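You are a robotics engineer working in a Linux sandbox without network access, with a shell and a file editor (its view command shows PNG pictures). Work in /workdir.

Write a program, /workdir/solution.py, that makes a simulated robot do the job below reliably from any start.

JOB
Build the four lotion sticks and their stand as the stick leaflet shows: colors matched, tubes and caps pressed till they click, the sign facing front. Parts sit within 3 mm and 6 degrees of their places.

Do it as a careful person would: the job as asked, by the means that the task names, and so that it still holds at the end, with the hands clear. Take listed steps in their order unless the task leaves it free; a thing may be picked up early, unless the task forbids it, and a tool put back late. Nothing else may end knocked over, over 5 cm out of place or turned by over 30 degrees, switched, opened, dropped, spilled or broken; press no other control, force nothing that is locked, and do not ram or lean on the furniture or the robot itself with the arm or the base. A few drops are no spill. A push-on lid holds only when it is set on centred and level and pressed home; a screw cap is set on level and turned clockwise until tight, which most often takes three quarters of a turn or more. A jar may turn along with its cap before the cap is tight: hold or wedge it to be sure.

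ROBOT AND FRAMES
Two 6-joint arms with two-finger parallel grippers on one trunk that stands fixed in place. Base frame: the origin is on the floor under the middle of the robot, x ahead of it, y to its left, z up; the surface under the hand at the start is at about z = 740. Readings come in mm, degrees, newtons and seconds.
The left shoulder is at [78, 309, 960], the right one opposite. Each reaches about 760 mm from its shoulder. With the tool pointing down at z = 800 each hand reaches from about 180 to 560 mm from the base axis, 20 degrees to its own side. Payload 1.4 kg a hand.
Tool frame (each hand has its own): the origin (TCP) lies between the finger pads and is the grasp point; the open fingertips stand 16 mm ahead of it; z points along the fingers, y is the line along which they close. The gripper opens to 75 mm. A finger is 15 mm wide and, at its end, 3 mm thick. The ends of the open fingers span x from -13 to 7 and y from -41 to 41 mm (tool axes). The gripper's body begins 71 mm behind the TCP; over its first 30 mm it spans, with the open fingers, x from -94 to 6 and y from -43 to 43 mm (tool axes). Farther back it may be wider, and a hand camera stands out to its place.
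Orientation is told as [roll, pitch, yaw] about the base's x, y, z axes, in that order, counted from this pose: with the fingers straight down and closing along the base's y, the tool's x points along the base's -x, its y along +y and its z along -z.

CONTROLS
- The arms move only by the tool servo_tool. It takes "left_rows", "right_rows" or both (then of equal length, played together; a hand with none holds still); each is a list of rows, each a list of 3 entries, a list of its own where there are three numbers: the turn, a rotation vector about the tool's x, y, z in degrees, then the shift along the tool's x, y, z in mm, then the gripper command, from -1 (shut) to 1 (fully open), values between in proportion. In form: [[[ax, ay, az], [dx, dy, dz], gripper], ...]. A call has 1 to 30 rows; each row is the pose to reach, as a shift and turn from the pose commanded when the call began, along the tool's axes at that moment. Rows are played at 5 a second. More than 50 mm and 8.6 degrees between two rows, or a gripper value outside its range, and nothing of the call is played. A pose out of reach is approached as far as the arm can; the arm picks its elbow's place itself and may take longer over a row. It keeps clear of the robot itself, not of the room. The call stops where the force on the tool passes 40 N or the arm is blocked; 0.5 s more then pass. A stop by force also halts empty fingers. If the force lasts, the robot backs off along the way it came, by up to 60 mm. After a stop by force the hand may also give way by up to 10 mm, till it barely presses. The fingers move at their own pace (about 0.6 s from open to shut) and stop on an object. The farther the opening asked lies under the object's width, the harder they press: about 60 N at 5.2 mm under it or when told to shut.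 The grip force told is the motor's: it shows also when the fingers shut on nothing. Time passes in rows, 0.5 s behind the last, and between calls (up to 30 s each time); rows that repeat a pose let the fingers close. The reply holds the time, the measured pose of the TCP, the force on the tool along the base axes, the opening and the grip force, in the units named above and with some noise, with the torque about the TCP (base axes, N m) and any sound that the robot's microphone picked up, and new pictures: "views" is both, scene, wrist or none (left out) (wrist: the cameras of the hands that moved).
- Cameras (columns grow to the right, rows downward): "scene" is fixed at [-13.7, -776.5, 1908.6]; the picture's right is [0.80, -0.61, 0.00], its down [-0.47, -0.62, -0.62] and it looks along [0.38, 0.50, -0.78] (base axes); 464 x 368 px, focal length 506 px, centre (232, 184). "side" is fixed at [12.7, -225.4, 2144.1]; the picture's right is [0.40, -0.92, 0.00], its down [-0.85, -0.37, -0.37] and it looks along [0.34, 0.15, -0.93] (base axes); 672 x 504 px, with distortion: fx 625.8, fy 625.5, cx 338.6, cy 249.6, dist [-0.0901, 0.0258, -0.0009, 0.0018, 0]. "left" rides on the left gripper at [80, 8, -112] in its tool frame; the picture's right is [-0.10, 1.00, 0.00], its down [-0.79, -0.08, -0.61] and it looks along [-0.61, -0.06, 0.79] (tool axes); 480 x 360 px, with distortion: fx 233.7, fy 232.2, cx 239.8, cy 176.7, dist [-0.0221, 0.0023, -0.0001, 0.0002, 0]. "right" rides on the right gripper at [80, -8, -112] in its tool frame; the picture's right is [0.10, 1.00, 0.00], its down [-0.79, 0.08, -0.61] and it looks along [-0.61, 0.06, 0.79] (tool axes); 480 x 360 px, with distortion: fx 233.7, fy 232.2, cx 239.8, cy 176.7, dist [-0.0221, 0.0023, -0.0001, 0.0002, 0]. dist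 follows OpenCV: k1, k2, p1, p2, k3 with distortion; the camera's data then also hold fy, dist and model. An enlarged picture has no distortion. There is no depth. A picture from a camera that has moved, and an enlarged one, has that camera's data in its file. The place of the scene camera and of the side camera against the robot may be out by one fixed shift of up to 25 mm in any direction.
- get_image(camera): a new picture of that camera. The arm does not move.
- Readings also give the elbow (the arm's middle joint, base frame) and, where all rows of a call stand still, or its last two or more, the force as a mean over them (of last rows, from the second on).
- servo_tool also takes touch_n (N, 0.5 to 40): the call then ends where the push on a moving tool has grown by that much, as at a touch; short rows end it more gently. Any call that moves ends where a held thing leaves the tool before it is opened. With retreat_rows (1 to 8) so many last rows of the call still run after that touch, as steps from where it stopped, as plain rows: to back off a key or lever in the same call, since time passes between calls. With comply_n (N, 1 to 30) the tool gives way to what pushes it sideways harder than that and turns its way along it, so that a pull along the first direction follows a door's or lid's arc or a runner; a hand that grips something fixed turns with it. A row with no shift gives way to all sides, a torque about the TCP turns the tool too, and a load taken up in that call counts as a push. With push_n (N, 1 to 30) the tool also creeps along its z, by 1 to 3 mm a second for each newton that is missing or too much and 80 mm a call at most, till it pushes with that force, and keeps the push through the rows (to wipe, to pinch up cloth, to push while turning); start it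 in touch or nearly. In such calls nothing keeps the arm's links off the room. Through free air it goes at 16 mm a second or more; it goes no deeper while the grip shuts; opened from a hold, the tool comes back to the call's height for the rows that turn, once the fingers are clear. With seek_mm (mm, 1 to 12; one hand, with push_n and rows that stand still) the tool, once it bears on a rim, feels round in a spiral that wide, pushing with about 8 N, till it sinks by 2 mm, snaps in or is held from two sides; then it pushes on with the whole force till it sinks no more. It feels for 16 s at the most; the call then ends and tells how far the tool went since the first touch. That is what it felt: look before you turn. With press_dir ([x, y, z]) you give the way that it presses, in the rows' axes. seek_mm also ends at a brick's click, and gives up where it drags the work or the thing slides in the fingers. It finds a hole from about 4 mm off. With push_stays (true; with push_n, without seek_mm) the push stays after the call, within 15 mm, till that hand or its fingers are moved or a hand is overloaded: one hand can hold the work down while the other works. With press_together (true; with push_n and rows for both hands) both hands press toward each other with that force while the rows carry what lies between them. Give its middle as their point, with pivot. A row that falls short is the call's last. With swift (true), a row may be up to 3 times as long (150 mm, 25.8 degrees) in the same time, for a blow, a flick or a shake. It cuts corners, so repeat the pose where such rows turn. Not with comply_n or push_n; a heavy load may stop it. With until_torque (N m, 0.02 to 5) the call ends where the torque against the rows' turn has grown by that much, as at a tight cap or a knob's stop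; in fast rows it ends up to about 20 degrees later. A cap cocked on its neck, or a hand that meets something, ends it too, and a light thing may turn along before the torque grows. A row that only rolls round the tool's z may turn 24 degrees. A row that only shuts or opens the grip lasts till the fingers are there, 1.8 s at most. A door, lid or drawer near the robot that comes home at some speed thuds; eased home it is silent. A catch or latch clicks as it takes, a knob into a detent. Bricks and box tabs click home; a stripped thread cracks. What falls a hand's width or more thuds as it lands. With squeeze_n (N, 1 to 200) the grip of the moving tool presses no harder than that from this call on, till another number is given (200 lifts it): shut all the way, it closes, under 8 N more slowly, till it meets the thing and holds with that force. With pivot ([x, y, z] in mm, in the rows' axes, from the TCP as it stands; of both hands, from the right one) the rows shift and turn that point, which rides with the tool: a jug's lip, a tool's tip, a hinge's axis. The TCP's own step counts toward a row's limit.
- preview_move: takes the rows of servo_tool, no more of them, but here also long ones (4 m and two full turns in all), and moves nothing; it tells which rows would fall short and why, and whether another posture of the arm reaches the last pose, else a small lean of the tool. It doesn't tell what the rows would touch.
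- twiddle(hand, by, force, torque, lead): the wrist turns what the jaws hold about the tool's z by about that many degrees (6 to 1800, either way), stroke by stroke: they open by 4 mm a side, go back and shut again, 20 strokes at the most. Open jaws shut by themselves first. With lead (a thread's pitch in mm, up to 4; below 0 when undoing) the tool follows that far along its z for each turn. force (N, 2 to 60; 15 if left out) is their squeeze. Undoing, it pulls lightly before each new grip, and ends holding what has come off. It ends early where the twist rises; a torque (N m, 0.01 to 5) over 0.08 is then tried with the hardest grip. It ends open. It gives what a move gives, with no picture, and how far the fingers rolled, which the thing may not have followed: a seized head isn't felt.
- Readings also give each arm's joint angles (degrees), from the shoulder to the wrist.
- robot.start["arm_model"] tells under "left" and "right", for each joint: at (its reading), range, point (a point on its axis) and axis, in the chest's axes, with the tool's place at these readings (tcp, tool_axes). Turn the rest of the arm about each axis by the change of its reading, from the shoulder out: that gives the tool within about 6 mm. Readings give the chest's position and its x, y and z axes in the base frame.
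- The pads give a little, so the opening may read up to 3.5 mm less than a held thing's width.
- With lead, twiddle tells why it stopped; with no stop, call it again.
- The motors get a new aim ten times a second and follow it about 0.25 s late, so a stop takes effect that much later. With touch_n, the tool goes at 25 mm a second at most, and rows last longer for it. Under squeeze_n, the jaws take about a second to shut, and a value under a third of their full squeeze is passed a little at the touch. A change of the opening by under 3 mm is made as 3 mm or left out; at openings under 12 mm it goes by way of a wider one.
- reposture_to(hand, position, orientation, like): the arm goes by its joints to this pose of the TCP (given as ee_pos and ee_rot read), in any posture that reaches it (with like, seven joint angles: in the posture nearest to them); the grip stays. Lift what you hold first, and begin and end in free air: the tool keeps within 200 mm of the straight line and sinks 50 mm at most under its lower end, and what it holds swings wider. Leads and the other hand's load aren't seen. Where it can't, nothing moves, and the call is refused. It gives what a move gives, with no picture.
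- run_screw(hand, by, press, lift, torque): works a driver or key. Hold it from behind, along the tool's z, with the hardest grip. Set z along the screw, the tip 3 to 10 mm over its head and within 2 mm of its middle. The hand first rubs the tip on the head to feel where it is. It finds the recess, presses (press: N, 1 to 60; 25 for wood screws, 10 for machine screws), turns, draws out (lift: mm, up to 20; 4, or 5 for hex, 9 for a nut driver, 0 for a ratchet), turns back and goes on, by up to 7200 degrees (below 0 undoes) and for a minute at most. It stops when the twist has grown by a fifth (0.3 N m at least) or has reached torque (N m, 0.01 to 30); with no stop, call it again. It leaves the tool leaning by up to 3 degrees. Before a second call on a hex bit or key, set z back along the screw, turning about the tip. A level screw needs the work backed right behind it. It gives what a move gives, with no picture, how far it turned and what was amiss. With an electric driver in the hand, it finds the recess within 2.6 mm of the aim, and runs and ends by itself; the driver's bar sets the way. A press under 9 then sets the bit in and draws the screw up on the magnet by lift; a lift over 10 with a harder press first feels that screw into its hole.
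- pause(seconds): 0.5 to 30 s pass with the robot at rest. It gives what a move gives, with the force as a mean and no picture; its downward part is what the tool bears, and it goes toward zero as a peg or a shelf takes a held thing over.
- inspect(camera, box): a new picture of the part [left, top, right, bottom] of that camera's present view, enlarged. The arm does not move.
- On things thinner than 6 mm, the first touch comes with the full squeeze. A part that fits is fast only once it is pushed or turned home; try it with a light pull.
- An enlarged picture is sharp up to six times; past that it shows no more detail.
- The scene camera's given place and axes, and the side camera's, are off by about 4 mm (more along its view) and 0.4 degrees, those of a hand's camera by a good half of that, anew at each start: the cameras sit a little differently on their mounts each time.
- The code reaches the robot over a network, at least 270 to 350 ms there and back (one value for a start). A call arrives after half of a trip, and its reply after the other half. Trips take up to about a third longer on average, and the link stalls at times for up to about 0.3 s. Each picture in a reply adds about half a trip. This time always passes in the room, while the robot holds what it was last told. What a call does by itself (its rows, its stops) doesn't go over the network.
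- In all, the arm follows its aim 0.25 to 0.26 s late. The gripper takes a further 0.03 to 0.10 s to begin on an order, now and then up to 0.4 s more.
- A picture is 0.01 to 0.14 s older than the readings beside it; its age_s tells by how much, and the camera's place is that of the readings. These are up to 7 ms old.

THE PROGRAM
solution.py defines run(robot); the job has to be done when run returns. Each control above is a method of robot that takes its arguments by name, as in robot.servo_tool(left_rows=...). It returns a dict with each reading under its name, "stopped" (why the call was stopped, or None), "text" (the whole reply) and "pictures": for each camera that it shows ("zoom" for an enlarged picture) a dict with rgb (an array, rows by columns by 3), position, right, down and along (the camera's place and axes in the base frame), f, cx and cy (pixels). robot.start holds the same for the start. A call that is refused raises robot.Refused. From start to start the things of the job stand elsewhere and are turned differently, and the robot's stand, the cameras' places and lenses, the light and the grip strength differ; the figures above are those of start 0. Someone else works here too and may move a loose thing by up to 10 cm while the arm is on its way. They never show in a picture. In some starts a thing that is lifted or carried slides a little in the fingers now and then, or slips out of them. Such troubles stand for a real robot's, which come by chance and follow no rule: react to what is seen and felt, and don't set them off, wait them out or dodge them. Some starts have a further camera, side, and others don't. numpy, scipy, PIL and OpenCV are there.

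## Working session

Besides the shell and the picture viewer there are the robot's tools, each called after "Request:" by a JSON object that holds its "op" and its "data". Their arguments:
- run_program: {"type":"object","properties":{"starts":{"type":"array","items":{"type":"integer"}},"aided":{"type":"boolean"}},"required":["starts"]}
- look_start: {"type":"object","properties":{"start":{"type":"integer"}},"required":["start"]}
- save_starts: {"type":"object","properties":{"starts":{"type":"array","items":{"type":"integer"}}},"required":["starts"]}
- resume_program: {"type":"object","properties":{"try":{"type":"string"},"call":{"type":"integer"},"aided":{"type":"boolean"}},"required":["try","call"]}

Start 0 reads:
t: 0.0
left_ee_pos: [277.8, 438.8, 964.2]
left_ee_rot: [0.3, 0.3, 0.3]
left_ft_force: [0.6, 0.7, -0.9]
left_wrist_torque: [0.02, 0.05, 0.05]
left_gripper_width: 75.0
left_finger_force: 0.1
left_joint angles: [-27.8, 5.5, 0.0, 102.5, 72.1, 90.4, -27.5]
left_elbow: [100.0, 320.8, 1223.1]
right_ee_pos: [356.0, -242.8, 966.4]
right_ee_rot: [0.2, 0.3, 0.3]
right_ft_force: [-0.2, 0.0, 0.6]
right_wrist_torque: [-0.02, 0.02, 0.02]
right_gripper_width: 75.0
right_finger_force: 0.3
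right_joint angles: [9.4, 16.2, 0.0, 89.2, 74.8, 89.7, 9.2]
right_elbow: [152.0, -285.1, 1214.0]
chest position: [0.0, -0.1, 959.8]
chest axes: [[1.0, 0.0, 0.0], [0.0, 1.0, 0.0], [0.0, 0.0, 1.0]]
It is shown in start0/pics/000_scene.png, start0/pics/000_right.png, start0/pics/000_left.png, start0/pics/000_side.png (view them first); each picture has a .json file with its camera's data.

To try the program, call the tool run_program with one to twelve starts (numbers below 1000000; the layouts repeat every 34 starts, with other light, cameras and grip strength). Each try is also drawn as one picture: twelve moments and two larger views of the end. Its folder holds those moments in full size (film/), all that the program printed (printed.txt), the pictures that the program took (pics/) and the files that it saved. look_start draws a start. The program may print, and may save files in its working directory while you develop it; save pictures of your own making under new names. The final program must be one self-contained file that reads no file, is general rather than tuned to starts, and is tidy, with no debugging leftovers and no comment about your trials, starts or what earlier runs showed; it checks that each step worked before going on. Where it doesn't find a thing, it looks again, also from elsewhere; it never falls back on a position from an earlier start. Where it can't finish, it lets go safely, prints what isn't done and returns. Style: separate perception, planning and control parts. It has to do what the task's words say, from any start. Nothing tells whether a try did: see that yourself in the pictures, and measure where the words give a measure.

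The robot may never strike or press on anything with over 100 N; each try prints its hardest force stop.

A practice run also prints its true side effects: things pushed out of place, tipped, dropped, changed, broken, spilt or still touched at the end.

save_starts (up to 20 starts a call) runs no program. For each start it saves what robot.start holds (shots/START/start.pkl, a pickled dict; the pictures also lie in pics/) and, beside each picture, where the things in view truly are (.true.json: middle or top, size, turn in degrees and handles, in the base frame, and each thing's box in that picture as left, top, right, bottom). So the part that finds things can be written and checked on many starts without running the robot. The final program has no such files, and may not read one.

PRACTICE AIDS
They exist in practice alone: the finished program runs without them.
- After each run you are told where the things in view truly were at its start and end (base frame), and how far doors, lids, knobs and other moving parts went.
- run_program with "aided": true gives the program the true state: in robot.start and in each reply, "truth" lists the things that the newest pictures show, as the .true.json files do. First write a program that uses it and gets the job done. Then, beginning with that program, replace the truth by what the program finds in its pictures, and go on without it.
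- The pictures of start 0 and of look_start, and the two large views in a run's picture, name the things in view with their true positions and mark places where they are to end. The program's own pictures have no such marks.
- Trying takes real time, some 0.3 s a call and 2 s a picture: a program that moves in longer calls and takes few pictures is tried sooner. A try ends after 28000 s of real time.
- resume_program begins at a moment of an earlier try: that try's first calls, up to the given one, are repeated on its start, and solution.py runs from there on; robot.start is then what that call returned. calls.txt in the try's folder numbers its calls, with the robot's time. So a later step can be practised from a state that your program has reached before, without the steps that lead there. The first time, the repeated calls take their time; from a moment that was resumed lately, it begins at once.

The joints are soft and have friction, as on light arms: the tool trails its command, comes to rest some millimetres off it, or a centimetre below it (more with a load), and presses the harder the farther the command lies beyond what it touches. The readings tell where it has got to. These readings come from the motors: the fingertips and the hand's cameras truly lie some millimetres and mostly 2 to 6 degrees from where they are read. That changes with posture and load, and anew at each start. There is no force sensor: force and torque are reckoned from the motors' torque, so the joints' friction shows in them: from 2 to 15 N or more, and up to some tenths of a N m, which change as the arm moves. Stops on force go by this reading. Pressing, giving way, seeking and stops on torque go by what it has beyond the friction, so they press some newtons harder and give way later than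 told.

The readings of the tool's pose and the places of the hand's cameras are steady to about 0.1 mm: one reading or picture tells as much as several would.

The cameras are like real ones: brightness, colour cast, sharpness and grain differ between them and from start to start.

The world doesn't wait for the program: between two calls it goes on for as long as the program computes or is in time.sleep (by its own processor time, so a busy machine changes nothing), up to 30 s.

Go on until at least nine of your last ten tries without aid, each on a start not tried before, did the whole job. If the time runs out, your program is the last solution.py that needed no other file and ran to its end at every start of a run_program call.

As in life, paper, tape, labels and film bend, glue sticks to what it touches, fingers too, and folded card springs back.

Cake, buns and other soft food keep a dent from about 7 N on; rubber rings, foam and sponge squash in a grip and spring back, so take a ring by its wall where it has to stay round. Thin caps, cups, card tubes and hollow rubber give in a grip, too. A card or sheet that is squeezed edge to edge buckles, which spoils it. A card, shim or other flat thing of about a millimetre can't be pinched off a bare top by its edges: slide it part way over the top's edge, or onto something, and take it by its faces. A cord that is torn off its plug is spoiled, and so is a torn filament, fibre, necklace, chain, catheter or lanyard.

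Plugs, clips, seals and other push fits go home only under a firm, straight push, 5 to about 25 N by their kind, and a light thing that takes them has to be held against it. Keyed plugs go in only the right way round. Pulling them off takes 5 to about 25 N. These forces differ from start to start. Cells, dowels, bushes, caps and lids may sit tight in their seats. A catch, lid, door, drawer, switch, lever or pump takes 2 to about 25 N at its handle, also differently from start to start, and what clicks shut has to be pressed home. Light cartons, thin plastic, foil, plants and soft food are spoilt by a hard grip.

```bash
cd /workdir; ls -laR . | head -60; cat start0/pics/*.json; nproc; free -g; python3 -V
```

```text
.:
total 16
drwxr-xr-x  4 agent agent 4096 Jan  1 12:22 .
drwxr-xr-x 22 root  root  4096 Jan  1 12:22 ..
drwxr-xr-x  2 agent agent 4096 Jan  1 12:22 pics
drwxr-xr-x  3 agent agent 4096 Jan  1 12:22 start0

./pics:
total 8
drwxr-xr-x 2 agent agent 4096 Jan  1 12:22 .
drwxr-xr-x 4 agent agent 4096 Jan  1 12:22 ..

./start0:
total 12
drwxr-xr-x 3 agent agent 4096 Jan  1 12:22 .
drwxr-xr-x 4 agent agent 4096 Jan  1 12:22 ..
drwxr-xr-x 2 agent agent 4096 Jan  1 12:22 pics

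./start0/pics:
total 1264
drwxr-xr-x 2 agent agent   4096 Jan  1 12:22 .
drwxr-xr-x 3 agent agent   4096 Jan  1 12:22 ..
-rw-r--r-- 1 agent agent    276 Jan  1  1970 000_left.json
-rw-r--r-- 1 agent agent 203099 Jan  1  1970 000_left.png
-rw-r--r-- 1 agent agent    274 Jan  1  1970 000_right.json
-rw-r--r-- 1 agent agent 215394 Jan  1  1970 000_right.png
-rw-r--r-- 1 agent agent    197 Jan  1  1970 000_scene.json
-rw-r--r-- 1 agent agent 290711 Jan  1  1970 000_scene.png
-rw-r--r-- 1 agent agent    275 Jan  1  1970 000_side.json
-rw-r--r-- 1 agent agent 556878 Jan  1  1970 000_side.png
{"position": [199.4, 445.7, 1077.1], "right": [0.0921, 0.9958, 0.0052], "down": [0.7895, -0.0762, 0.6091], "along": [0.6068, -0.0521, -0.7932], "f": 233.7, "cx": 239.8, "cy": 176.7, "fy": 232.2, "dist": [-0.0221, 0.0023, -0.0001, 0.0002, 0], "model": "radial", "age_s": 0.029}{"position": [277.8, -251.7, 1079.6], "right": [-0.102, 0.9948, 0.0045], "down": [0.7886, 0.078, 0.6099], "along": [0.6064, 0.0657, -0.7924], "f": 233.7, "cx": 239.8, "cy": 176.7, "fy": 232.2, "dist": [-0.0221, 0.0023, -0.0001, 0.0002, 0], "model": "radial", "age_s": 0.026}{"position": [-13.7, -776.5, 1908.6], "right": [0.7957, -0.6057, 0.0], "down": [-0.4739, -0.6225, -0.6229], "along": [0.3773, 0.4956, -0.7823], "f": 505.5, "cx": 232.0, "cy": 184.0, "age_s": 0.045}{"position": [12.7, -225.4, 2144.1], "right": [0.3975, -0.9176, 0.0], "down": [-0.8526, -0.3694, -0.3695], "along": [0.3391, 0.1469, -0.9292], "f": 625.8, "cx": 338.6, "cy": 249.6, "fy": 625.5, "dist": [-0.0901, 0.0258, -0.0009, 0.0018, 0], "model": "radial", "age_s": 0.035}2
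               total        used        free      shared  buff/cache   available
Mem:               3           0           3           0           0           3
Swap:              0           0           0
Python 3.13.15
```

View /workdir/start0/pics/000_scene.png

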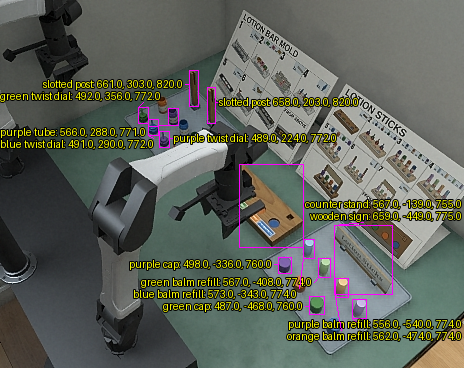

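View /workdir/start0/pics/000_right.png

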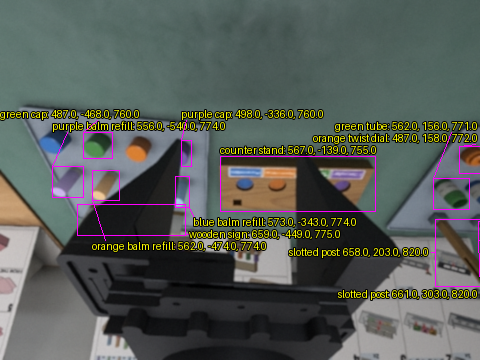

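View /workdir/start0/pics/000_left.png

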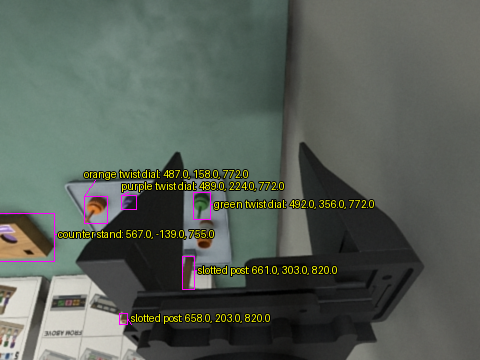

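View /workdir/start0/pics/000_side.png

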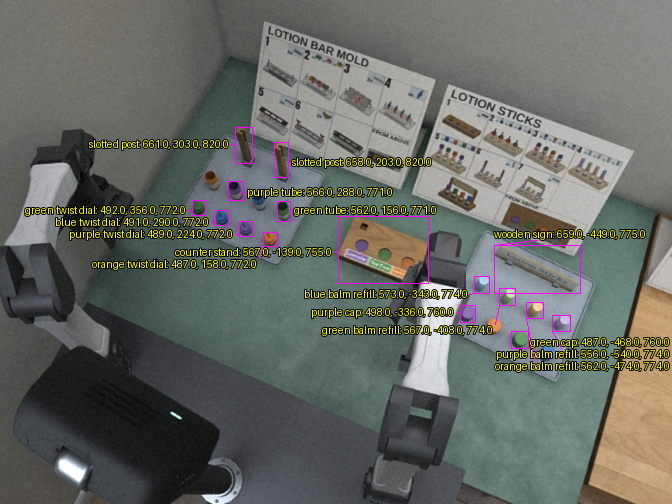

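Request:
{"op": "save_starts", "data": {"starts": [0,1,2,3,4,5,6,7,8,9,10,11,12,13,14,15,16,17,18,19]}}

```text
shots/0: start.pkl, pics/000_scene.true.json, pics/000_right.true.json, pics/000_left.true.json, pics/000_side.true.json
shots/1: start.pkl, pics/000_scene.true.json, pics/000_right.true.json, pics/000_left.true.json, pics/000_side.true.json
shots/2: start.pkl, pics/000_scene.true.json, pics/000_right.true.json, pics/000_left.true.json, pics/000_side.true.json
shots/3: start.pkl, pics/000_scene.true.json, pics/000_right.true.json, pics/000_left.true.json, pics/000_side.true.json
shots/4: start.pkl, pics/000_scene.true.json, pics/000_right.true.json, pics/000_left.true.json, pics/000_side.true.json
shots/5: start.pkl, pics/000_scene.true.json, pics/000_right.true.json, pics/000_left.true.json, pics/000_side.true.json
shots/6: start.pkl, pics/000_scene.true.json, pics/000_right.true.json, pics/000_left.true.json, pics/000_side.true.json
shots/7: start.pkl, pics/000_scene.true.json, pics/000_right.true.json, pics/000_left.true.json, pics/000_side.true.json
shots/8: start.pkl, pics/000_scene.true.json, pics/000_right.true.json, pics/000_left.true.json, pics/000_side.true.json
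shots/9: start.pkl, pics/000_scene.true.json, pics/000_right.true.json, pics/000_left.true.json, pics/000_side.true.json
shots/10: start.pkl, pics/000_scene.true.json, pics/000_right.true.json, pics/000_left.true.json, pics/000_side.true.json
shots/11: start.pkl, pics/000_scene.true.json, pics/000_right.true.json, pics/000_left.true.json, pics/000_side.true.json
shots/12: start.pkl, pics/000_scene.true.json, pics/000_right.true.json, pics/000_left.true.json, pics/000_side.true.json
shots/13: start.pkl, pics/000_scene.true.json, pics/000_right.true.json, pics/000_left.true.json, pics/000_side.true.json
shots/14: start.pkl, pics/000_scene.true.json, pics/000_right.true.json, pics/000_left.true.json, pics/000_side.true.json
shots/15: start.pkl, pics/000_scene.true.json, pics/000_right.true.json, pics/000_left.true.json, pics/000_side.true.json
shots/16: start.pkl, pics/000_scene.true.json, pics/000_right.true.json, pics/000_left.true.json, pics/000_side.true.json
shots/17: start.pkl, pics/000_scene.true.json, pics/000_right.true.json, pics/000_left.true.json, pics/000_side.true.json
shots/18: start.pkl, pics/000_scene.true.json, pics/000_right.true.json, pics/000_left.true.json, pics/000_side.true.json
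shots/19: start.pkl, pics/000_scene.true.json, pics/000_right.true.json, pics/000_left.true.json, pics/000_side.true.json
```

```bash
cd /workdir; ls -R shots | head -40; cat shots/0/pics/*side*.true.json; python3 -c "
import pickle
d=pickle.load(open('shots/0/start.pkl','rb'))
for k,v in d.items():
    if k=='pictures':
        for c,p in v.items(): print(c,{a:(b if a!='rgb' else b.shape) for a,b in p.items()})
    else: print(k,v)
"
```

```text
shots:
0
1
10
11
12
13
14
15
16
17
18
19
2
3
4
5
6
7
8
9

shots/0:
pics
start.pkl

shots/0/pics:
000_left.json
000_left.png
000_left.true.json
000_right.json
000_right.png
000_right.true.json
000_scene.json
000_scene.png
000_scene.true.json
000_side.json
000_side.png
000_side.true.json

{"time_s": 0.0, "things": [{"name": "counter stand", "centre": [567.0, -139.0, 755.0], "size": [260.0, 110.0, 31.0], "yaw": -89.0, "tilt": 0, "foot_top_z": [740.0, 771.0], "box": [338, 216, 428, 283]}, {"name": "purple twist dial", "centre": [489.0, 224.0, 772.0], "size": [30.0, 30.0, 55.0], "yaw": -92.0, "tilt": 0, "foot_top_z": [745.0, 800.0], "box": [239, 221, 252, 236]}, {"name": "purple balm refill", "centre": [556.0, -540.0, 774.0], "size": [23.0, 23.0, 58.0], "yaw": -95.0, "tilt": 0, "foot_top_z": [745.0, 803.0], "box": [552, 315, 570, 331]}, {"name": "green twist dial", "centre": [492.0, 356.0, 772.0], "size": [30.0, 30.0, 55.0], "yaw": -92.0, "tilt": 0, "foot_top_z": [745.0, 800.0], "box": [192, 200, 205, 215]}, {"name": "green balm refill", "centre": [567.0, -408.0, 774.0], "size": [23.0, 23.0, 58.0], "yaw": -95.0, "tilt": 0, "foot_top_z": [745.0, 803.0], "box": [499, 288, 515, 305]}, {"name": "orange twist dial", "centre": [487.0, 158.0, 772.0], "size": [30.0, 30.0, 55.0], "yaw": -92.0, "tilt": 0, "foot_top_z": [745.0, 800.0], "box":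 [263, 232, 277, 246]}, {"name": "orange balm refill", "centre": [562.0, -474.0, 774.0], "size": [23.0, 23.0, 58.0], "yaw": -95.0, "tilt": 0, "foot_top_z": [745.0, 803.0], "box": [526, 302, 543, 318]}, {"name": "blue twist dial", "centre": [491.0, 290.0, 772.0], "size": [30.0, 30.0, 55.0], "yaw": -92.0, "tilt": 0, "foot_top_z": [745.0, 800.0], "box": [215, 210, 228, 225]}, {"name": "blue balm refill", "centre": [573.0, -343.0, 774.0], "size": [23.0, 23.0, 58.0], "yaw": -95.0, "tilt": 0, "foot_top_z": [745.0, 803.0], "box": [474, 276, 489, 293]}, {"name": "slotted post", "centre": [661.0, 303.0, 820.0], "size": [16.0, 16.0, 150.0], "yaw": -92.0, "tilt": 0, "foot_top_z": [745.0, 895.0], "box": [235, 127, 252, 163]}, {"name": "slotted post", "centre": [658.0, 203.0, 820.0], "size": [16.0, 16.0, 150.0], "yaw": -92.0, "tilt": 0, "foot_top_z": [745.0, 895.0], "box": [274, 142, 288, 177]}, {"name": "wooden sign", "centre": [659.0, -449.0, 775.0], "size": [198.0, 4.0, 60.0], "yaw": -95.0, "tilt": 0, "foot_top_z": [745.0, 805.0], "box": [494, 245, 580, 293]}, {"name": "purple tube", "centre": [566.0, 288.0, 771.0], "size": [30.0, 30.0, 52.0], "yaw": -92.0, "tilt": 0, "foot_top_z": [745.0, 797.0], "box": [228, 181, 243, 200]}, {"name": "purple cap", "centre": [498.0, -336.0, 760.0], "size": [32.0, 32.0, 30.0], "yaw": -95.0, "tilt": 0, "foot_top_z": [745.0, 775.0], "box": [460, 305, 475, 322]}, {"name": "green tube", "centre": [562.0, 156.0, 771.0], "size": [30.0, 30.0, 52.0], "yaw": -92.0, "tilt": 0, "foot_top_z": [745.0, 797.0], "box": [277, 201, 290, 221]}, {"name": "green cap", "centre": [487.0, -468.0, 760.0], "size": [32.0, 32.0, 30.0], "yaw": -95.0, "tilt": 0, "foot_top_z": [745.0, 775.0], "box": [511, 331, 528, 348]}]}stopped None
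text t: 0.0
left_ee_pos: [277.8, 438.8, 964.2]
left_ee_rot: [0.3, 0.3, 0.3]
left_ft_force: [0.6, 0.7, -0.9]
left_wrist_torque: [0.02, 0.05, 0.05]
left_gripper_width: 75.0
left_finger_force: 0.1
left_joint angles: [-27.8, 5.5, 0.0, 102.5, 72.1, 90.4, -27.5]
left_elbow: [100.0, 320.8, 1223.1]
right_ee_pos: [356.0, -242.8, 966.4]
right_ee_rot: [0.2, 0.3, 0.3]
right_ft_force: [-0.2, 0.0, 0.6]
right_wrist_torque: [-0.02, 0.02, 0.02]
right_gripper_width: 75.0
right_finger_force: 0.3
right_joint angles: [9.4, 16.2, 0.0, 89.2, 74.8, 89.7, 9.2]
right_elbow: [152.0, -285.1, 1214.0]
chest position: [0.0, -0.1, 959.8]
chest axes: [[1.0, 0.0, 0.0], [0.0, 1.0, 0.0], [0.0, 0.0, 1.0]]
t 0.0
left_ee_pos [277.8, 438.8, 964.2]
left_ee_rot [0.3, 0.3, 0.3]
left_ft_force [0.6, 0.7, -0.9]
left_wrist_torque [0.02, 0.05, 0.05]
left_gripper_width 75.0
left_finger_force 0.1
left_joint angles [-27.8, 5.5, 0.0, 102.5, 72.1, 90.4, -27.5]
left_elbow [100.0, 320.8, 1223.1]
right_ee_pos [356.0, -242.8, 966.4]
right_ee_rot [0.2, 0.3, 0.3]
right_ft_force [-0.2, 0.0, 0.6]
right_wrist_torque [-0.02, 0.02, 0.02]
right_gripper_width 75.0
right_finger_force 0.3
right_joint angles [9.4, 16.2, 0.0, 89.2, 74.8, 89.7, 9.2]
right_elbow [152.0, -285.1, 1214.0]
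chest position [0.0, -0.1, 959.8]
chest axes [[1.0, 0.0, 0.0], [0.0, 1.0, 0.0], [0.0, 0.0, 1.0]]
scene {'position': array([ -13.7, -776.5, 1908.6]), 'right': array([ 0.7957, -0.6057,  0.    ]), 'down': array([-0.4739, -0.6225, -0.6229]), 'along': array([ 0.3773,  0.4956, -0.7823]), 'f': 505.5, 'cx': 232.0, 'cy': 184.0, 'age_s': 0.045, 'rgb': (368, 464, 3)}
right {'position': array([ 277.8, -251.7, 1079.6]), 'right': array([-0.102 ,  0.9948,  0.0045]), 'down': array([0.7886, 0.078 , 0.6099]), 'along': array([ 0.6064,  0.0657, -0.7924]), 'f': 233.7, 'cx': 239.8, 'cy': 176.7, 'fy': 232.2, 'dist': array([-0.0221,  0.0023, -0.0001,  0.0002,  0.    ]), 'model': 'radial', 'age_s': 0.026, 'rgb': (360, 480, 3)}
left {'position': array([ 199.4,  445.7, 1077.1]), 'right': array([0.0921, 0.9958, 0.0052]), 'down': array([ 0.7895, -0.0762,  0.6091]), 'along': array([ 0.6068, -0.0521, -0.7932]), 'f': 233.7, 'cx': 239.8, 'cy': 176.7, 'fy': 232.2, 'dist': array([-0.0221,  0.0023, -0.0001,  0.0002,  0.    ]), 'model': 'radial', 'age_s': 0.029, 'rgb': (360, 480, 3)}
side {'position': array([  12.7, -225.4, 2144.1]), 'right': array([ 0.3975, -0.9176,  0.    ]), 'down': array([-0.8526, -0.3694, -0.3695]), 'along': array([ 0.3391,  0.1469, -0.9292]), 'f': 625.8, 'cx': 338.6, 'cy': 249.6, 'fy': 625.5, 'dist': array([-0.0901,  0.0258, -0.0009,  0.0018,  0.    ]), 'model': 'radial', 'age_s': 0.035, 'rgb': (504, 672, 3)}
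arm_model {'left': {'at': [-27.79, 5.51, 0.0, 102.45, 72.14, 90.39, -27.47], 'range': [[-148.0, 173.0], [-88.0, 118.0], [0.0, 0.0], [2.0, 175.0], [-88.0, 88.0], [2.0, 178.0], [-118.0, 118.0]], 'point': [[60.0, 300.0, -40.9], [77.7, 309.3, 0.0], [77.7, 309.3, 0.0], [100.1, 321.1, 262.8], [322.7, 438.4, 244.3], [357.5, 456.8, 170.2], [322.4, 438.6, 135.0]], 'axis': [[0.0, 0.0, -1.0], [-0.4662, 0.8847, 0.0], [0.0, 0.0, 0.0], [-0.4662, 0.8847, 0.0], [-0.4662, 0.8847, 0.0], [0.8847, 0.4662, -0.0017], [0.0047, -0.0052, 1.0]], 'slides': [False, False, False, False, False, False, False], 'tcp': [277.8, 439.0, 4.2], 'tool_axes': [[-1.0, -0.0056, 0.0046], [-0.0056, 1.0, 0.0052], [-0.0047, 0.0052, -1.0]]}, 'right': {'at': [9.44, 16.16, 0.0, 89.21, 74.84, 89.75, 9.18], 'range': [[-148.0, 173.0], [-88.0, 118.0], [0.0, 0.0], [2.0, 175.0], [-88.0, 88.0], [2.0, 178.0], [-118.0, 118.0]], 'point': [[60.0, -300.0, -40.9], [79.7, -296.7, 0.0], [79.7, -296.7, 0.0], [152.2, -284.6, 253.6], [400.9, -243.3, 246.5], [439.6, -236.9, 172.3], [400.5, -243.2, 137.2]], 'axis': [[0.0, 0.0, 1.0], [-0.1639, 0.9865, 0.0], [0.0, 0.0, 0.0], [-0.1639, 0.9865, 0.0], [-0.1639, 0.9865, 0.0], [-0.9865, -0.1639, 0.0037], [-0.0044, 0.0038, -1.0]], 'slides': [False, False, False, False, False, False, False], 'tcp': [355.9, -242.9, 6.4], 'tool_axes': [[-1.0, -0.0044, 0.0044], [-0.0044, 1.0, 0.0038], [-0.0044, 0.0038, -1.0]]}}
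```

```bash
cd /workdir; python3 - <<'E'
from PIL import Image
W=Image.new('RGB',(672*3,504*3))
for i in range(9):
    W.paste(Image.open(f'shots/{i}/pics/000_side.png'),((i%3)*672,(i//3)*504))
W.save('/tmp/m.png')
E
python3 - <<'E'
import json,glob
for s in range(20):
    T={}
    for f in glob.glob(f'/workdir/shots/{s}/pics/*.true.json'):
        for t in json.load(open(f))['things']:
            T[(t['name'],tuple(t['centre']))]=t
    print('start',s, len(T))
    if s<4:
        for k in sorted(T): print('   ',k,T[k]['size'],T[k]['yaw'],T[k]['foot_top_z'], {a:b for a,b in T[k].items() if a not in('name','centre','size','yaw','tilt','foot_top_z','box')})
    else:
        for k in sorted(T):
            if k[0] in('counter stand','wooden sign','slotted post'): print('   ',k,T[k]['size'],T[k]['yaw'],T[k]['foot_top_z'])
E
```

```text
start 0 16
    ('blue balm refill', (573.0, -343.0, 774.0)) [23.0, 23.0, 58.0] -95.0 [745.0, 803.0] {}
    ('blue twist dial', (491.0, 290.0, 772.0)) [30.0, 30.0, 55.0] -92.0 [745.0, 800.0] {}
    ('counter stand', (567.0, -139.0, 755.0)) [260.0, 110.0, 31.0] -89.0 [740.0, 771.0] {}
    ('green balm refill', (567.0, -408.0, 774.0)) [23.0, 23.0, 58.0] -95.0 [745.0, 803.0] {}
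    ('green cap', (487.0, -468.0, 760.0)) [32.0, 32.0, 30.0] -95.0 [745.0, 775.0] {}
    ('green tube', (562.0, 156.0, 771.0)) [30.0, 30.0, 52.0] -92.0 [745.0, 797.0] {}
    ('green twist dial', (492.0, 356.0, 772.0)) [30.0, 30.0, 55.0] -92.0 [745.0, 800.0] {}
    ('orange balm refill', (562.0, -474.0, 774.0)) [23.0, 23.0, 58.0] -95.0 [745.0, 803.0] {}
    ('orange twist dial', (487.0, 158.0, 772.0)) [30.0, 30.0, 55.0] -92.0 [745.0, 800.0] {}
    ('purple balm refill', (556.0, -540.0, 774.0)) [23.0, 23.0, 58.0] -95.0 [745.0, 803.0] {}
    ('purple cap', (498.0, -336.0, 760.0)) [32.0, 32.0, 30.0] -95.0 [745.0, 775.0] {}
    ('purple tube', (566.0, 288.0, 771.0)) [30.0, 30.0, 52.0] -92.0 [745.0, 797.0] {}
    ('purple twist dial', (489.0, 224.0, 772.0)) [30.0, 30.0, 55.0] -92.0 [745.0, 800.0] {}
    ('slotted post', (658.0, 203.0, 820.0)) [16.0, 16.0, 150.0] -92.0 [745.0, 895.0] {}
    ('slotted post', (661.0, 303.0, 820.0)) [16.0, 16.0, 150.0] -92.0 [745.0, 895.0] {}
    ('wooden sign', (659.0, -449.0, 775.0)) [198.0, 4.0, 60.0] -95.0 [745.0, 805.0] {}
start 1 16
    ('blue balm refill', (571.0, -304.0, 774.0)) [23.0, 23.0, 58.0] -98.0 [745.0, 803.0] {}
    ('blue twist dial', (450.0, 213.0, 772.0)) [30.0, 30.0, 55.0] -96.0 [745.0, 800.0] {}
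    ('counter stand', (534.0, -133.0, 755.0)) [260.0, 110.0, 31.0] -173.0 [740.0, 771.0] {}
    ('green balm refill', (562.0, -369.0, 774.0)) [23.0, 23.0, 58.0] -98.0 [745.0, 803.0] {}
    ('green cap', (478.0, -423.0, 760.0)) [32.0, 32.0, 30.0] -98.0 [745.0, 775.0] {}
    ('green tube', (510.0, 74.0, 771.0)) [30.0, 30.0, 52.0] -96.0 [745.0, 797.0] {}
    ('green twist dial', (457.0, 279.0, 772.0)) [30.0, 30.0, 55.0] -96.0 [745.0, 800.0] {}
    ('orange balm refill', (552.0, -434.0, 774.0)) [23.0, 23.0, 58.0] -98.0 [745.0, 803.0] {}
    ('orange twist dial', (436.0, 82.0, 772.0)) [30.0, 30.0, 55.0] -96.0 [745.0, 800.0] {}
    ('purple balm refill', (543.0, -500.0, 774.0)) [23.0, 23.0, 58.0] -98.0 [745.0, 803.0] {}
    ('purple cap', (497.0, -293.0, 760.0)) [32.0, 32.0, 30.0] -98.0 [745.0, 775.0] {}
    ('purple tube', (525.0, 205.0, 771.0)) [30.0, 30.0, 52.0] -96.0 [745.0, 797.0] {}
    ('purple twist dial', (443.0, 148.0, 772.0)) [30.0, 30.0, 55.0] -96.0 [745.0, 800.0] {}
    ('slotted post', (610.0, 112.0, 820.0)) [16.0, 16.0, 150.0] -96.0 [745.0, 895.0] {}
    ('slotted post', (621.0, 212.0, 820.0)) [16.0, 16.0, 150.0] -96.0 [745.0, 895.0] {}
    ('wooden sign', (651.0, -415.0, 775.0)) [198.0, 4.0, 60.0] -98.0 [745.0, 805.0] {}
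start 2 16
    ('blue balm refill', (500.0, -211.0, 774.0)) [23.0, 23.0, 58.0] -89.0 [745.0, 803.0] {}
    ('blue twist dial', (443.0, 384.0, 772.0)) [30.0, 30.0, 55.0] -91.0 [745.0, 800.0] {}
    ('counter stand', (544.0, -2.0, 755.0)) [260.0, 110.0, 31.0] -83.0 [740.0, 771.0] {}
    ('green balm refill', (501.0, -277.0, 774.0)) [23.0, 23.0, 58.0] -89.0 [745.0, 803.0] {}
    ('green cap', (427.0, -344.0, 760.0)) [32.0, 32.0, 30.0] -89.0 [745.0, 775.0] {}
    ('green tube', (517.0, 251.0, 771.0)) [30.0, 30.0, 52.0] -91.0 [745.0, 797.0] {}
    ('green twist dial', (444.0, 450.0, 772.0)) [30.0, 30.0, 55.0] -91.0 [745.0, 800.0] {}
    ('orange balm refill', (502.0, -343.0, 774.0)) [23.0, 23.0, 58.0] -89.0 [745.0, 803.0] {}
    ('orange twist dial', (442.0, 252.0, 772.0)) [30.0, 30.0, 55.0] -91.0 [745.0, 800.0] {}
    ('purple balm refill', (502.0, -409.0, 774.0)) [23.0, 23.0, 58.0] -89.0 [745.0, 803.0] {}
    ('purple cap', (425.0, -212.0, 760.0)) [32.0, 32.0, 30.0] -89.0 [745.0, 775.0] {}
    ('purple tube', (518.0, 383.0, 771.0)) [30.0, 30.0, 52.0] -91.0 [745.0, 797.0] {}
    ('purple twist dial', (442.0, 318.0, 772.0)) [30.0, 30.0, 55.0] -91.0 [745.0, 800.0] {}
    ('slotted post', (612.0, 300.0, 820.0)) [16.0, 16.0, 150.0] -91.0 [745.0, 895.0] {}
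    ('slotted post', (613.0, 400.0, 820.0)) [16.0, 16.0, 150.0] -91.0 [745.0, 895.0] {}
    ('wooden sign', (596.0, -310.0, 775.0)) [198.0, 4.0, 60.0] -89.0 [745.0, 805.0] {}
start 3 16
    ('blue balm refill', (537.0, -230.0, 774.0)) [23.0, 23.0, 58.0] -88.0 [745.0, 803.0] {}
    ('blue twist dial', (443.0, 337.0, 772.0)) [30.0, 30.0, 55.0] -94.0 [745.0, 800.0] {}
    ('counter stand', (501.0, -13.0, 755.0)) [260.0, 110.0, 31.0] 17.0 [740.0, 771.0] {}
    ('green balm refill', (539.0, -296.0, 774.0)) [23.0, 23.0, 58.0] -88.0 [745.0, 803.0] {}
    ('green cap', (467.0, -365.0, 760.0)) [32.0, 32.0, 30.0] -88.0 [745.0, 775.0] {}
    ('green tube', (510.0, 200.0, 771.0)) [30.0, 30.0, 52.0] -94.0 [745.0, 797.0] {}
    ('green twist dial', (448.0, 402.0, 772.0)) [30.0, 30.0, 55.0] -94.0 [745.0, 800.0] {}
    ('orange balm refill', (542.0, -362.0, 774.0)) [23.0, 23.0, 58.0] -88.0 [745.0, 803.0] {}
    ('orange twist dial', (435.0, 205.0, 772.0)) [30.0, 30.0, 55.0] -94.0 [745.0, 800.0] {}
    ('purple balm refill', (545.0, -428.0, 774.0)) [23.0, 23.0, 58.0] -88.0 [745.0, 803.0] {}
    ('purple cap', (462.0, -233.0, 760.0)) [32.0, 32.0, 30.0] -88.0 [745.0, 775.0] {}
    ('purple tube', (518.0, 332.0, 771.0)) [30.0, 30.0, 52.0] -94.0 [745.0, 797.0] {}
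    ('purple twist dial', (439.0, 271.0, 772.0)) [30.0, 30.0, 55.0] -94.0 [745.0, 800.0] {}
    ('slotted post', (608.0, 243.0, 820.0)) [16.0, 16.0, 150.0] -94.0 [745.0, 895.0] {}
    ('slotted post', (614.0, 343.0, 820.0)) [16.0, 16.0, 150.0] -94.0 [745.0, 895.0] {}
    ('wooden sign', (636.0, -325.0, 775.0)) [198.0, 4.0, 60.0] -88.0 [745.0, 805.0] {}
start 4 16
    ('counter stand', (484.0, 15.0, 755.0)) [260.0, 110.0, 31.0] -56.0 [740.0, 771.0]
    ('slotted post', (636.0, 277.0, 820.0)) [16.0, 16.0, 150.0] -91.0 [745.0, 895.0]
    ('slotted post', (639.0, 377.0, 820.0)) [16.0, 16.0, 150.0] -91.0 [745.0, 895.0]
    ('wooden sign', (640.0, -333.0, 775.0)) [198.0, 4.0, 60.0] -89.0 [745.0, 805.0]
start 5 16
    ('counter stand', (555.0, -50.0, 755.0)) [260.0, 110.0, 31.0] -95.0 [740.0, 771.0]
    ('slotted post', (602.0, 377.0, 820.0)) [16.0, 16.0, 150.0] -71.0 [745.0, 895.0]
    ('slotted post', (636.0, 282.0, 820.0)) [16.0, 16.0, 150.0] -71.0 [745.0, 895.0]
    ('wooden sign', (601.0, -381.0, 775.0)) [198.0, 4.0, 60.0] -100.0 [745.0, 805.0]
start 6 16
    ('counter stand', (488.0, -65.0, 755.0)) [260.0, 110.0, 31.0] -85.0 [740.0, 771.0]
    ('slotted post', (652.0, 315.0, 820.0)) [16.0, 16.0, 150.0] -85.0 [745.0, 895.0]
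    ('slotted post', (661.0, 215.0, 820.0)) [16.0, 16.0, 150.0] -85.0 [745.0, 895.0]
    ('wooden sign', (645.0, -403.0, 775.0)) [198.0, 4.0, 60.0] -82.0 [745.0, 805.0]
start 7 16
    ('counter stand', (460.0, -145.0, 755.0)) [260.0, 110.0, 31.0] -58.0 [740.0, 771.0]
    ('slotted post', (594.0, 228.0, 820.0)) [16.0, 16.0, 150.0] -85.0 [745.0, 895.0]
    ('slotted post', (602.0, 128.0, 820.0)) [16.0, 16.0, 150.0] -85.0 [745.0, 895.0]
    ('wooden sign', (609.0, -451.0, 775.0)) [198.0, 4.0, 60.0] -89.0 [745.0, 805.0]
start 8 16
    ('counter stand', (512.0, -122.0, 755.0)) [260.0, 110.0, 31.0] -112.0 [740.0, 771.0]
    ('slotted post', (613.0, 283.0, 820.0)) [16.0, 16.0, 150.0] -86.0 [745.0, 895.0]
    ('slotted post', (619.0, 183.0, 820.0)) [16.0, 16.0, 150.0] -86.0 [745.0, 895.0]
    ('wooden sign', (660.0, -434.0, 775.0)) [198.0, 4.0, 60.0] -89.0 [745.0, 805.0]
start 9 16
    ('counter stand', (512.0, 11.0, 755.0)) [260.0, 110.0, 31.0] -94.0 [740.0, 771.0]
    ('slotted post', (599.0, 281.0, 820.0)) [16.0, 16.0, 150.0] -101.0 [745.0, 895.0]
    ('slotted post', (619.0, 379.0, 820.0)) [16.0, 16.0, 150.0] -101.0 [745.0, 895.0]
    ('wooden sign', (637.0, -298.0, 775.0)) [198.0, 4.0, 60.0] -93.0 [745.0, 805.0]
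start 10 16
    ('counter stand', (478.0, -74.0, 755.0)) [260.0, 110.0, 31.0] -95.0 [740.0, 771.0]
    ('slotted post', (627.0, 296.0, 820.0)) [16.0, 16.0, 150.0] -86.0 [745.0, 895.0]
    ('slotted post', (634.0, 196.0, 820.0)) [16.0, 16.0, 150.0] -86.0 [745.0, 895.0]
    ('wooden sign', (622.0, -401.0, 775.0)) [198.0, 4.0, 60.0] -94.0 [745.0, 805.0]
start 11 16
    ('counter stand', (479.0, -50.0, 755.0)) [260.0, 110.0, 31.0] -89.0 [740.0, 771.0]
    ('slotted post', (629.0, 326.0, 820.0)) [16.0, 16.0, 150.0] -81.0 [745.0, 895.0]
    ('slotted post', (644.0, 227.0, 820.0)) [16.0, 16.0, 150.0] -81.0 [745.0, 895.0]
    ('wooden sign', (656.0, -437.0, 775.0)) [198.0, 4.0, 60.0] -95.0 [745.0, 805.0]
start 12 16
    ('counter stand', (490.0, -89.0, 755.0)) [260.0, 110.0, 31.0] -86.0 [740.0, 771.0]
    ('slotted post', (650.0, 299.0, 820.0)) [16.0, 16.0, 150.0] -86.0 [745.0, 895.0]
    ('slotted post', (657.0, 199.0, 820.0)) [16.0, 16.0, 150.0] -86.0 [745.0, 895.0]
    ('wooden sign', (596.0, -422.0, 775.0)) [198.0, 4.0, 60.0] -82.0 [745.0, 805.0]
start 13 16
    ('counter stand', (586.0, 1.0, 755.0)) [260.0, 110.0, 31.0] -115.0 [740.0, 771.0]
    ('slotted post', (661.0, 391.0, 820.0)) [16.0, 16.0, 150.0] -83.0 [745.0, 895.0]
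    ('slotted post', (674.0, 292.0, 820.0)) [16.0, 16.0, 150.0] -83.0 [745.0, 895.0]
    ('wooden sign', (651.0, -352.0, 775.0)) [198.0, 4.0, 60.0] -100.0 [745.0, 805.0]
start 14 16
    ('counter stand', (541.0, -142.0, 755.0)) [260.0, 110.0, 31.0] -78.0 [740.0, 771.0]
    ('slotted post', (650.0, 123.0, 820.0)) [16.0, 16.0, 150.0] -96.0 [745.0, 895.0]
    ('slotted post', (660.0, 222.0, 820.0)) [16.0, 16.0, 150.0] -96.0 [745.0, 895.0]
    ('wooden sign', (615.0, -456.0, 775.0)) [198.0, 4.0, 60.0] -88.0 [745.0, 805.0]
start 15 16
    ('counter stand', (476.0, -33.0, 755.0)) [260.0, 110.0, 31.0] -163.0 [740.0, 771.0]
    ('slotted post', (595.0, 183.0, 820.0)) [16.0, 16.0, 150.0] -92.0 [745.0, 895.0]
    ('slotted post', (598.0, 283.0, 820.0)) [16.0, 16.0, 150.0] -92.0 [745.0, 895.0]
    ('wooden sign', (595.0, -423.0, 775.0)) [198.0, 4.0, 60.0] -84.0 [745.0, 805.0]
start 16 16
    ('counter stand', (504.0, -47.0, 755.0)) [260.0, 110.0, 31.0] -112.0 [740.0, 771.0]
    ('slotted post', (629.0, 236.0, 820.0)) [16.0, 16.0, 150.0] -92.0 [745.0, 895.0]
    ('slotted post', (633.0, 336.0, 820.0)) [16.0, 16.0, 150.0] -92.0 [745.0, 895.0]
    ('wooden sign', (645.0, -377.0, 775.0)) [198.0, 4.0, 60.0] -80.0 [745.0, 805.0]
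start 17 16
    ('counter stand', (521.0, -159.0, 755.0)) [260.0, 110.0, 31.0] -134.0 [740.0, 771.0]
    ('slotted post', (603.0, 93.0, 820.0)) [16.0, 16.0, 150.0] -98.0 [745.0, 895.0]
    ('slotted post', (617.0, 192.0, 820.0)) [16.0, 16.0, 150.0] -98.0 [745.0, 895.0]
    ('wooden sign', (614.0, -452.0, 775.0)) [198.0, 4.0, 60.0] -89.0 [745.0, 805.0]
start 18 16
    ('counter stand', (513.0, -13.0, 755.0)) [260.0, 110.0, 31.0] 98.0 [740.0, 771.0]
    ('slotted post', (626.0, 285.0, 820.0)) [16.0, 16.0, 150.0] -100.0 [745.0, 895.0]
    ('slotted post', (644.0, 383.0, 820.0)) [16.0, 16.0, 150.0] -100.0 [745.0, 895.0]
    ('wooden sign', (585.0, -320.0, 775.0)) [198.0, 4.0, 60.0] -90.0 [745.0, 805.0]
start 19 16
    ('counter stand', (558.0, -135.0, 755.0)) [260.0, 110.0, 31.0] -94.0 [740.0, 771.0]
    ('slotted post', (630.0, 131.0, 820.0)) [16.0, 16.0, 150.0] -99.0 [745.0, 895.0]
    ('slotted post', (646.0, 230.0, 820.0)) [16.0, 16.0, 150.0] -99.0 [745.0, 895.0]
    ('wooden sign', (603.0, -448.0, 775.0)) [198.0, 4.0, 60.0] -76.0 [745.0, 805.0]
```

View /tmp/m.png

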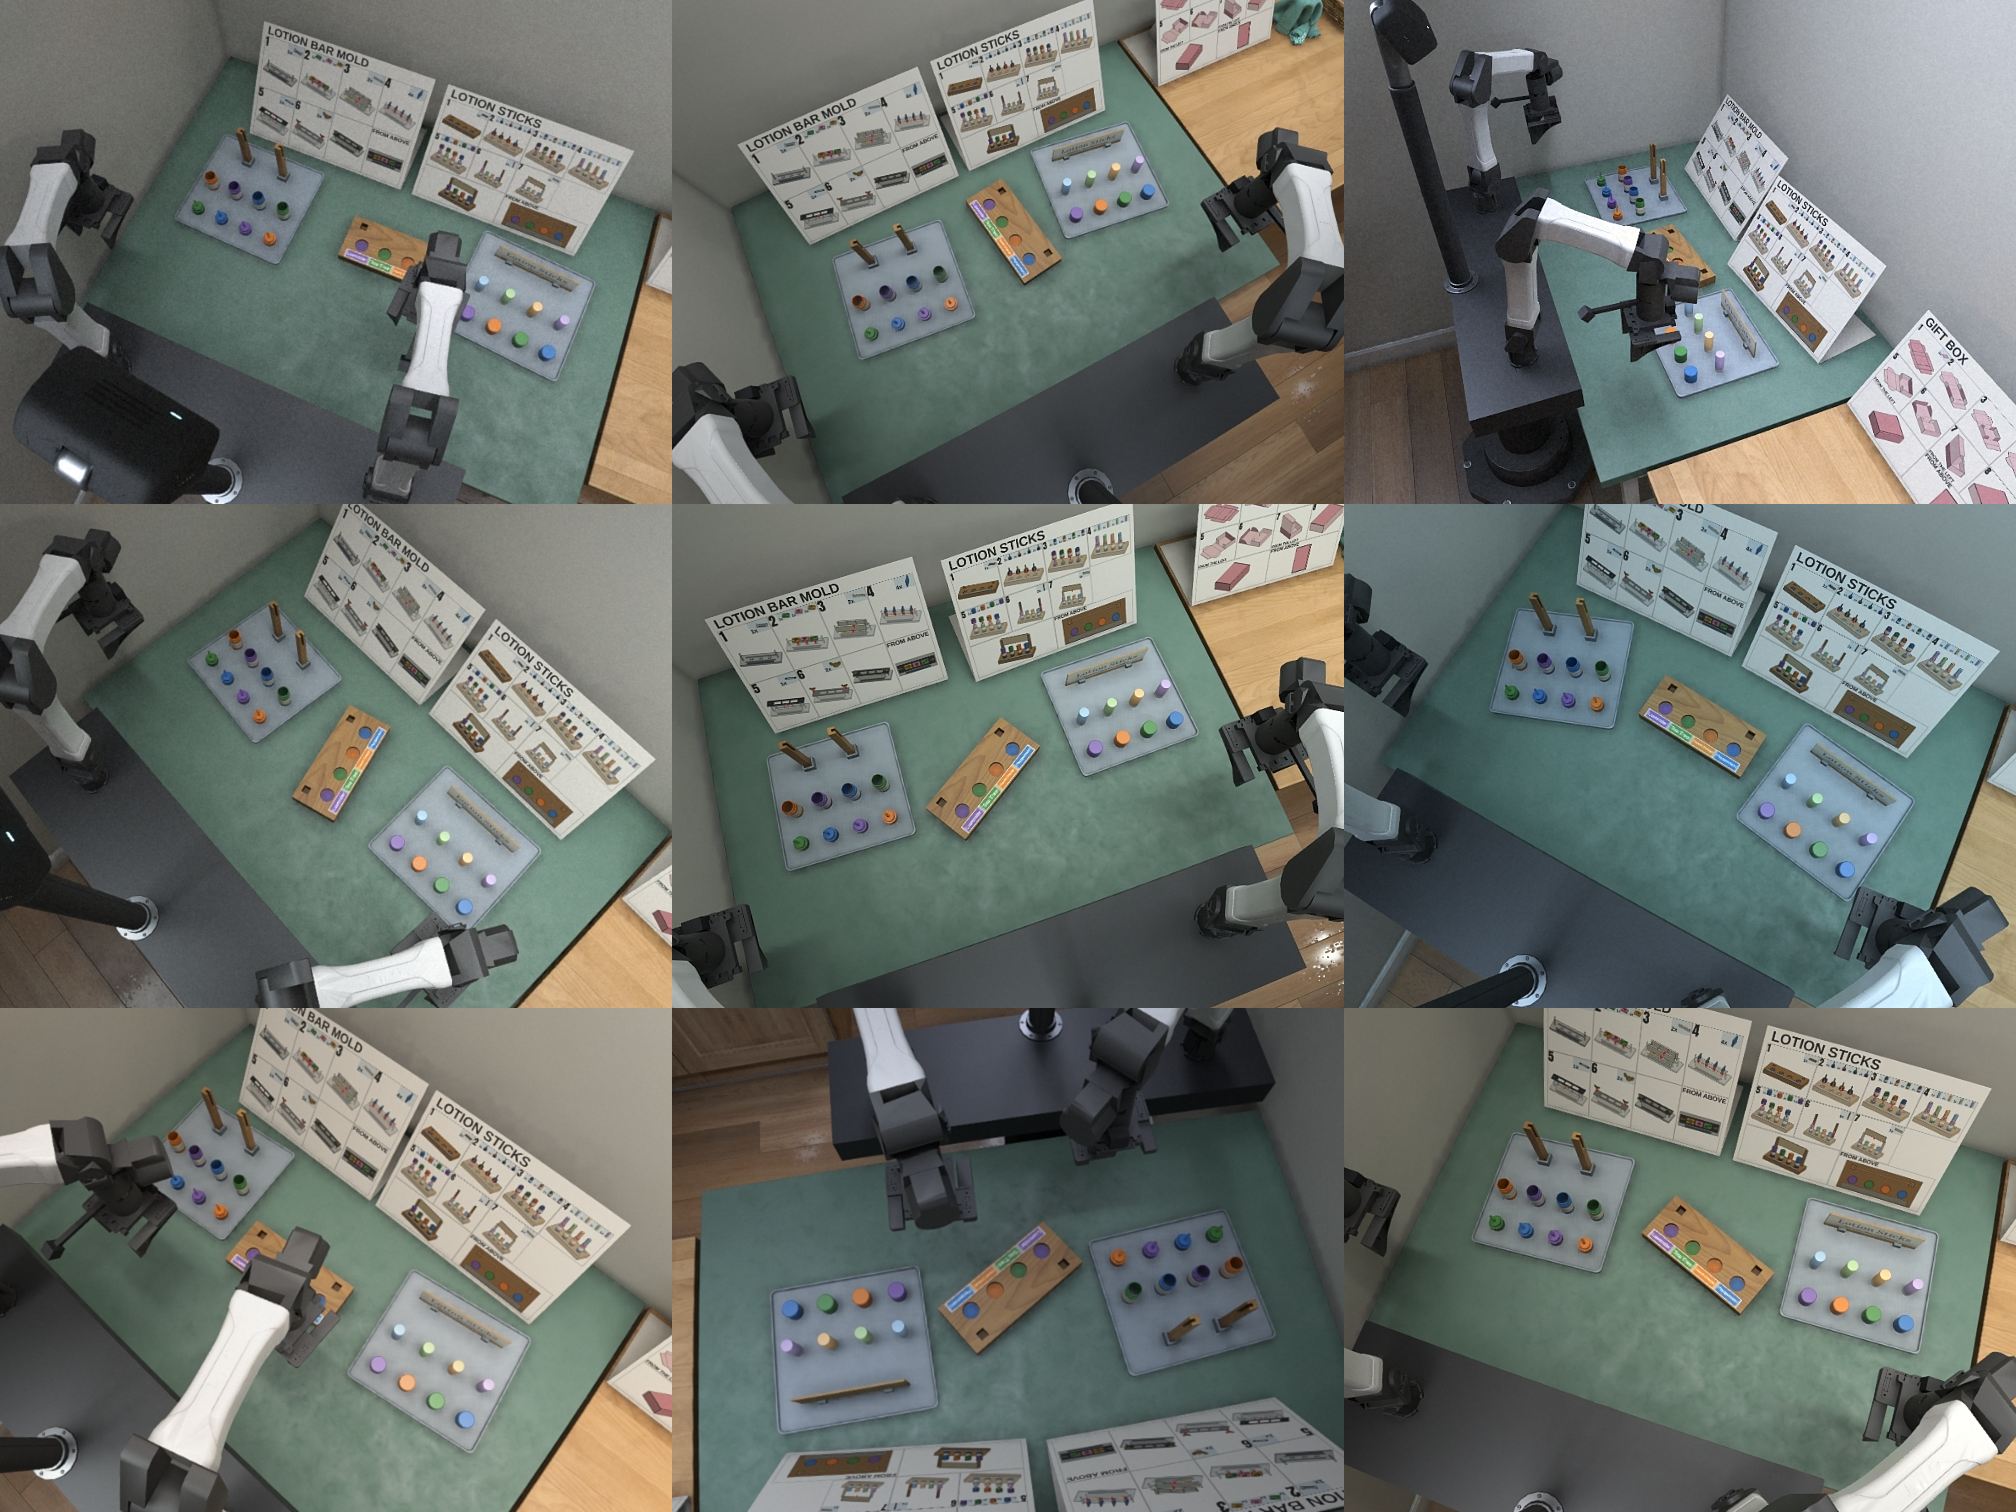

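```bash
cd /workdir; cat > solution.py <<'E'
import numpy as np
from PIL import Image
def run(robot):
    def z(cam, box, name):
        r = robot.inspect(camera=cam, box=box)
        p = r['pictures']['zoom']
        print(name, p['rgb'].shape, {k:v for k,v in p.items() if k!='rgb'})
        Image.fromarray(p['rgb']).save(name+'.png')
        return r
    r=z('side',[260,0,470,180],'leaf')
    print(r['text'])
    print(robot.start.get('truth'))
    z('side',[265,40,375,125],'leaf_a')
    z('side',[360,10,470,95],'leaf_b')
    z('side',[275,95,385,180],'leaf_c')
    z('side',[360,75,470,160],'leaf_d')
    z('side',[90,215,250,370],'trayL')
    z('side',[365,130,530,275],'trayR')
    z('side',[250,210,375,340],'stand')
    z('side',[95,225,200,305],'posts')
    z('side',[95,290,175,360],'dials')
    z('side',[385,135,485,195],'sign')
E
```

```text
(no output)
```

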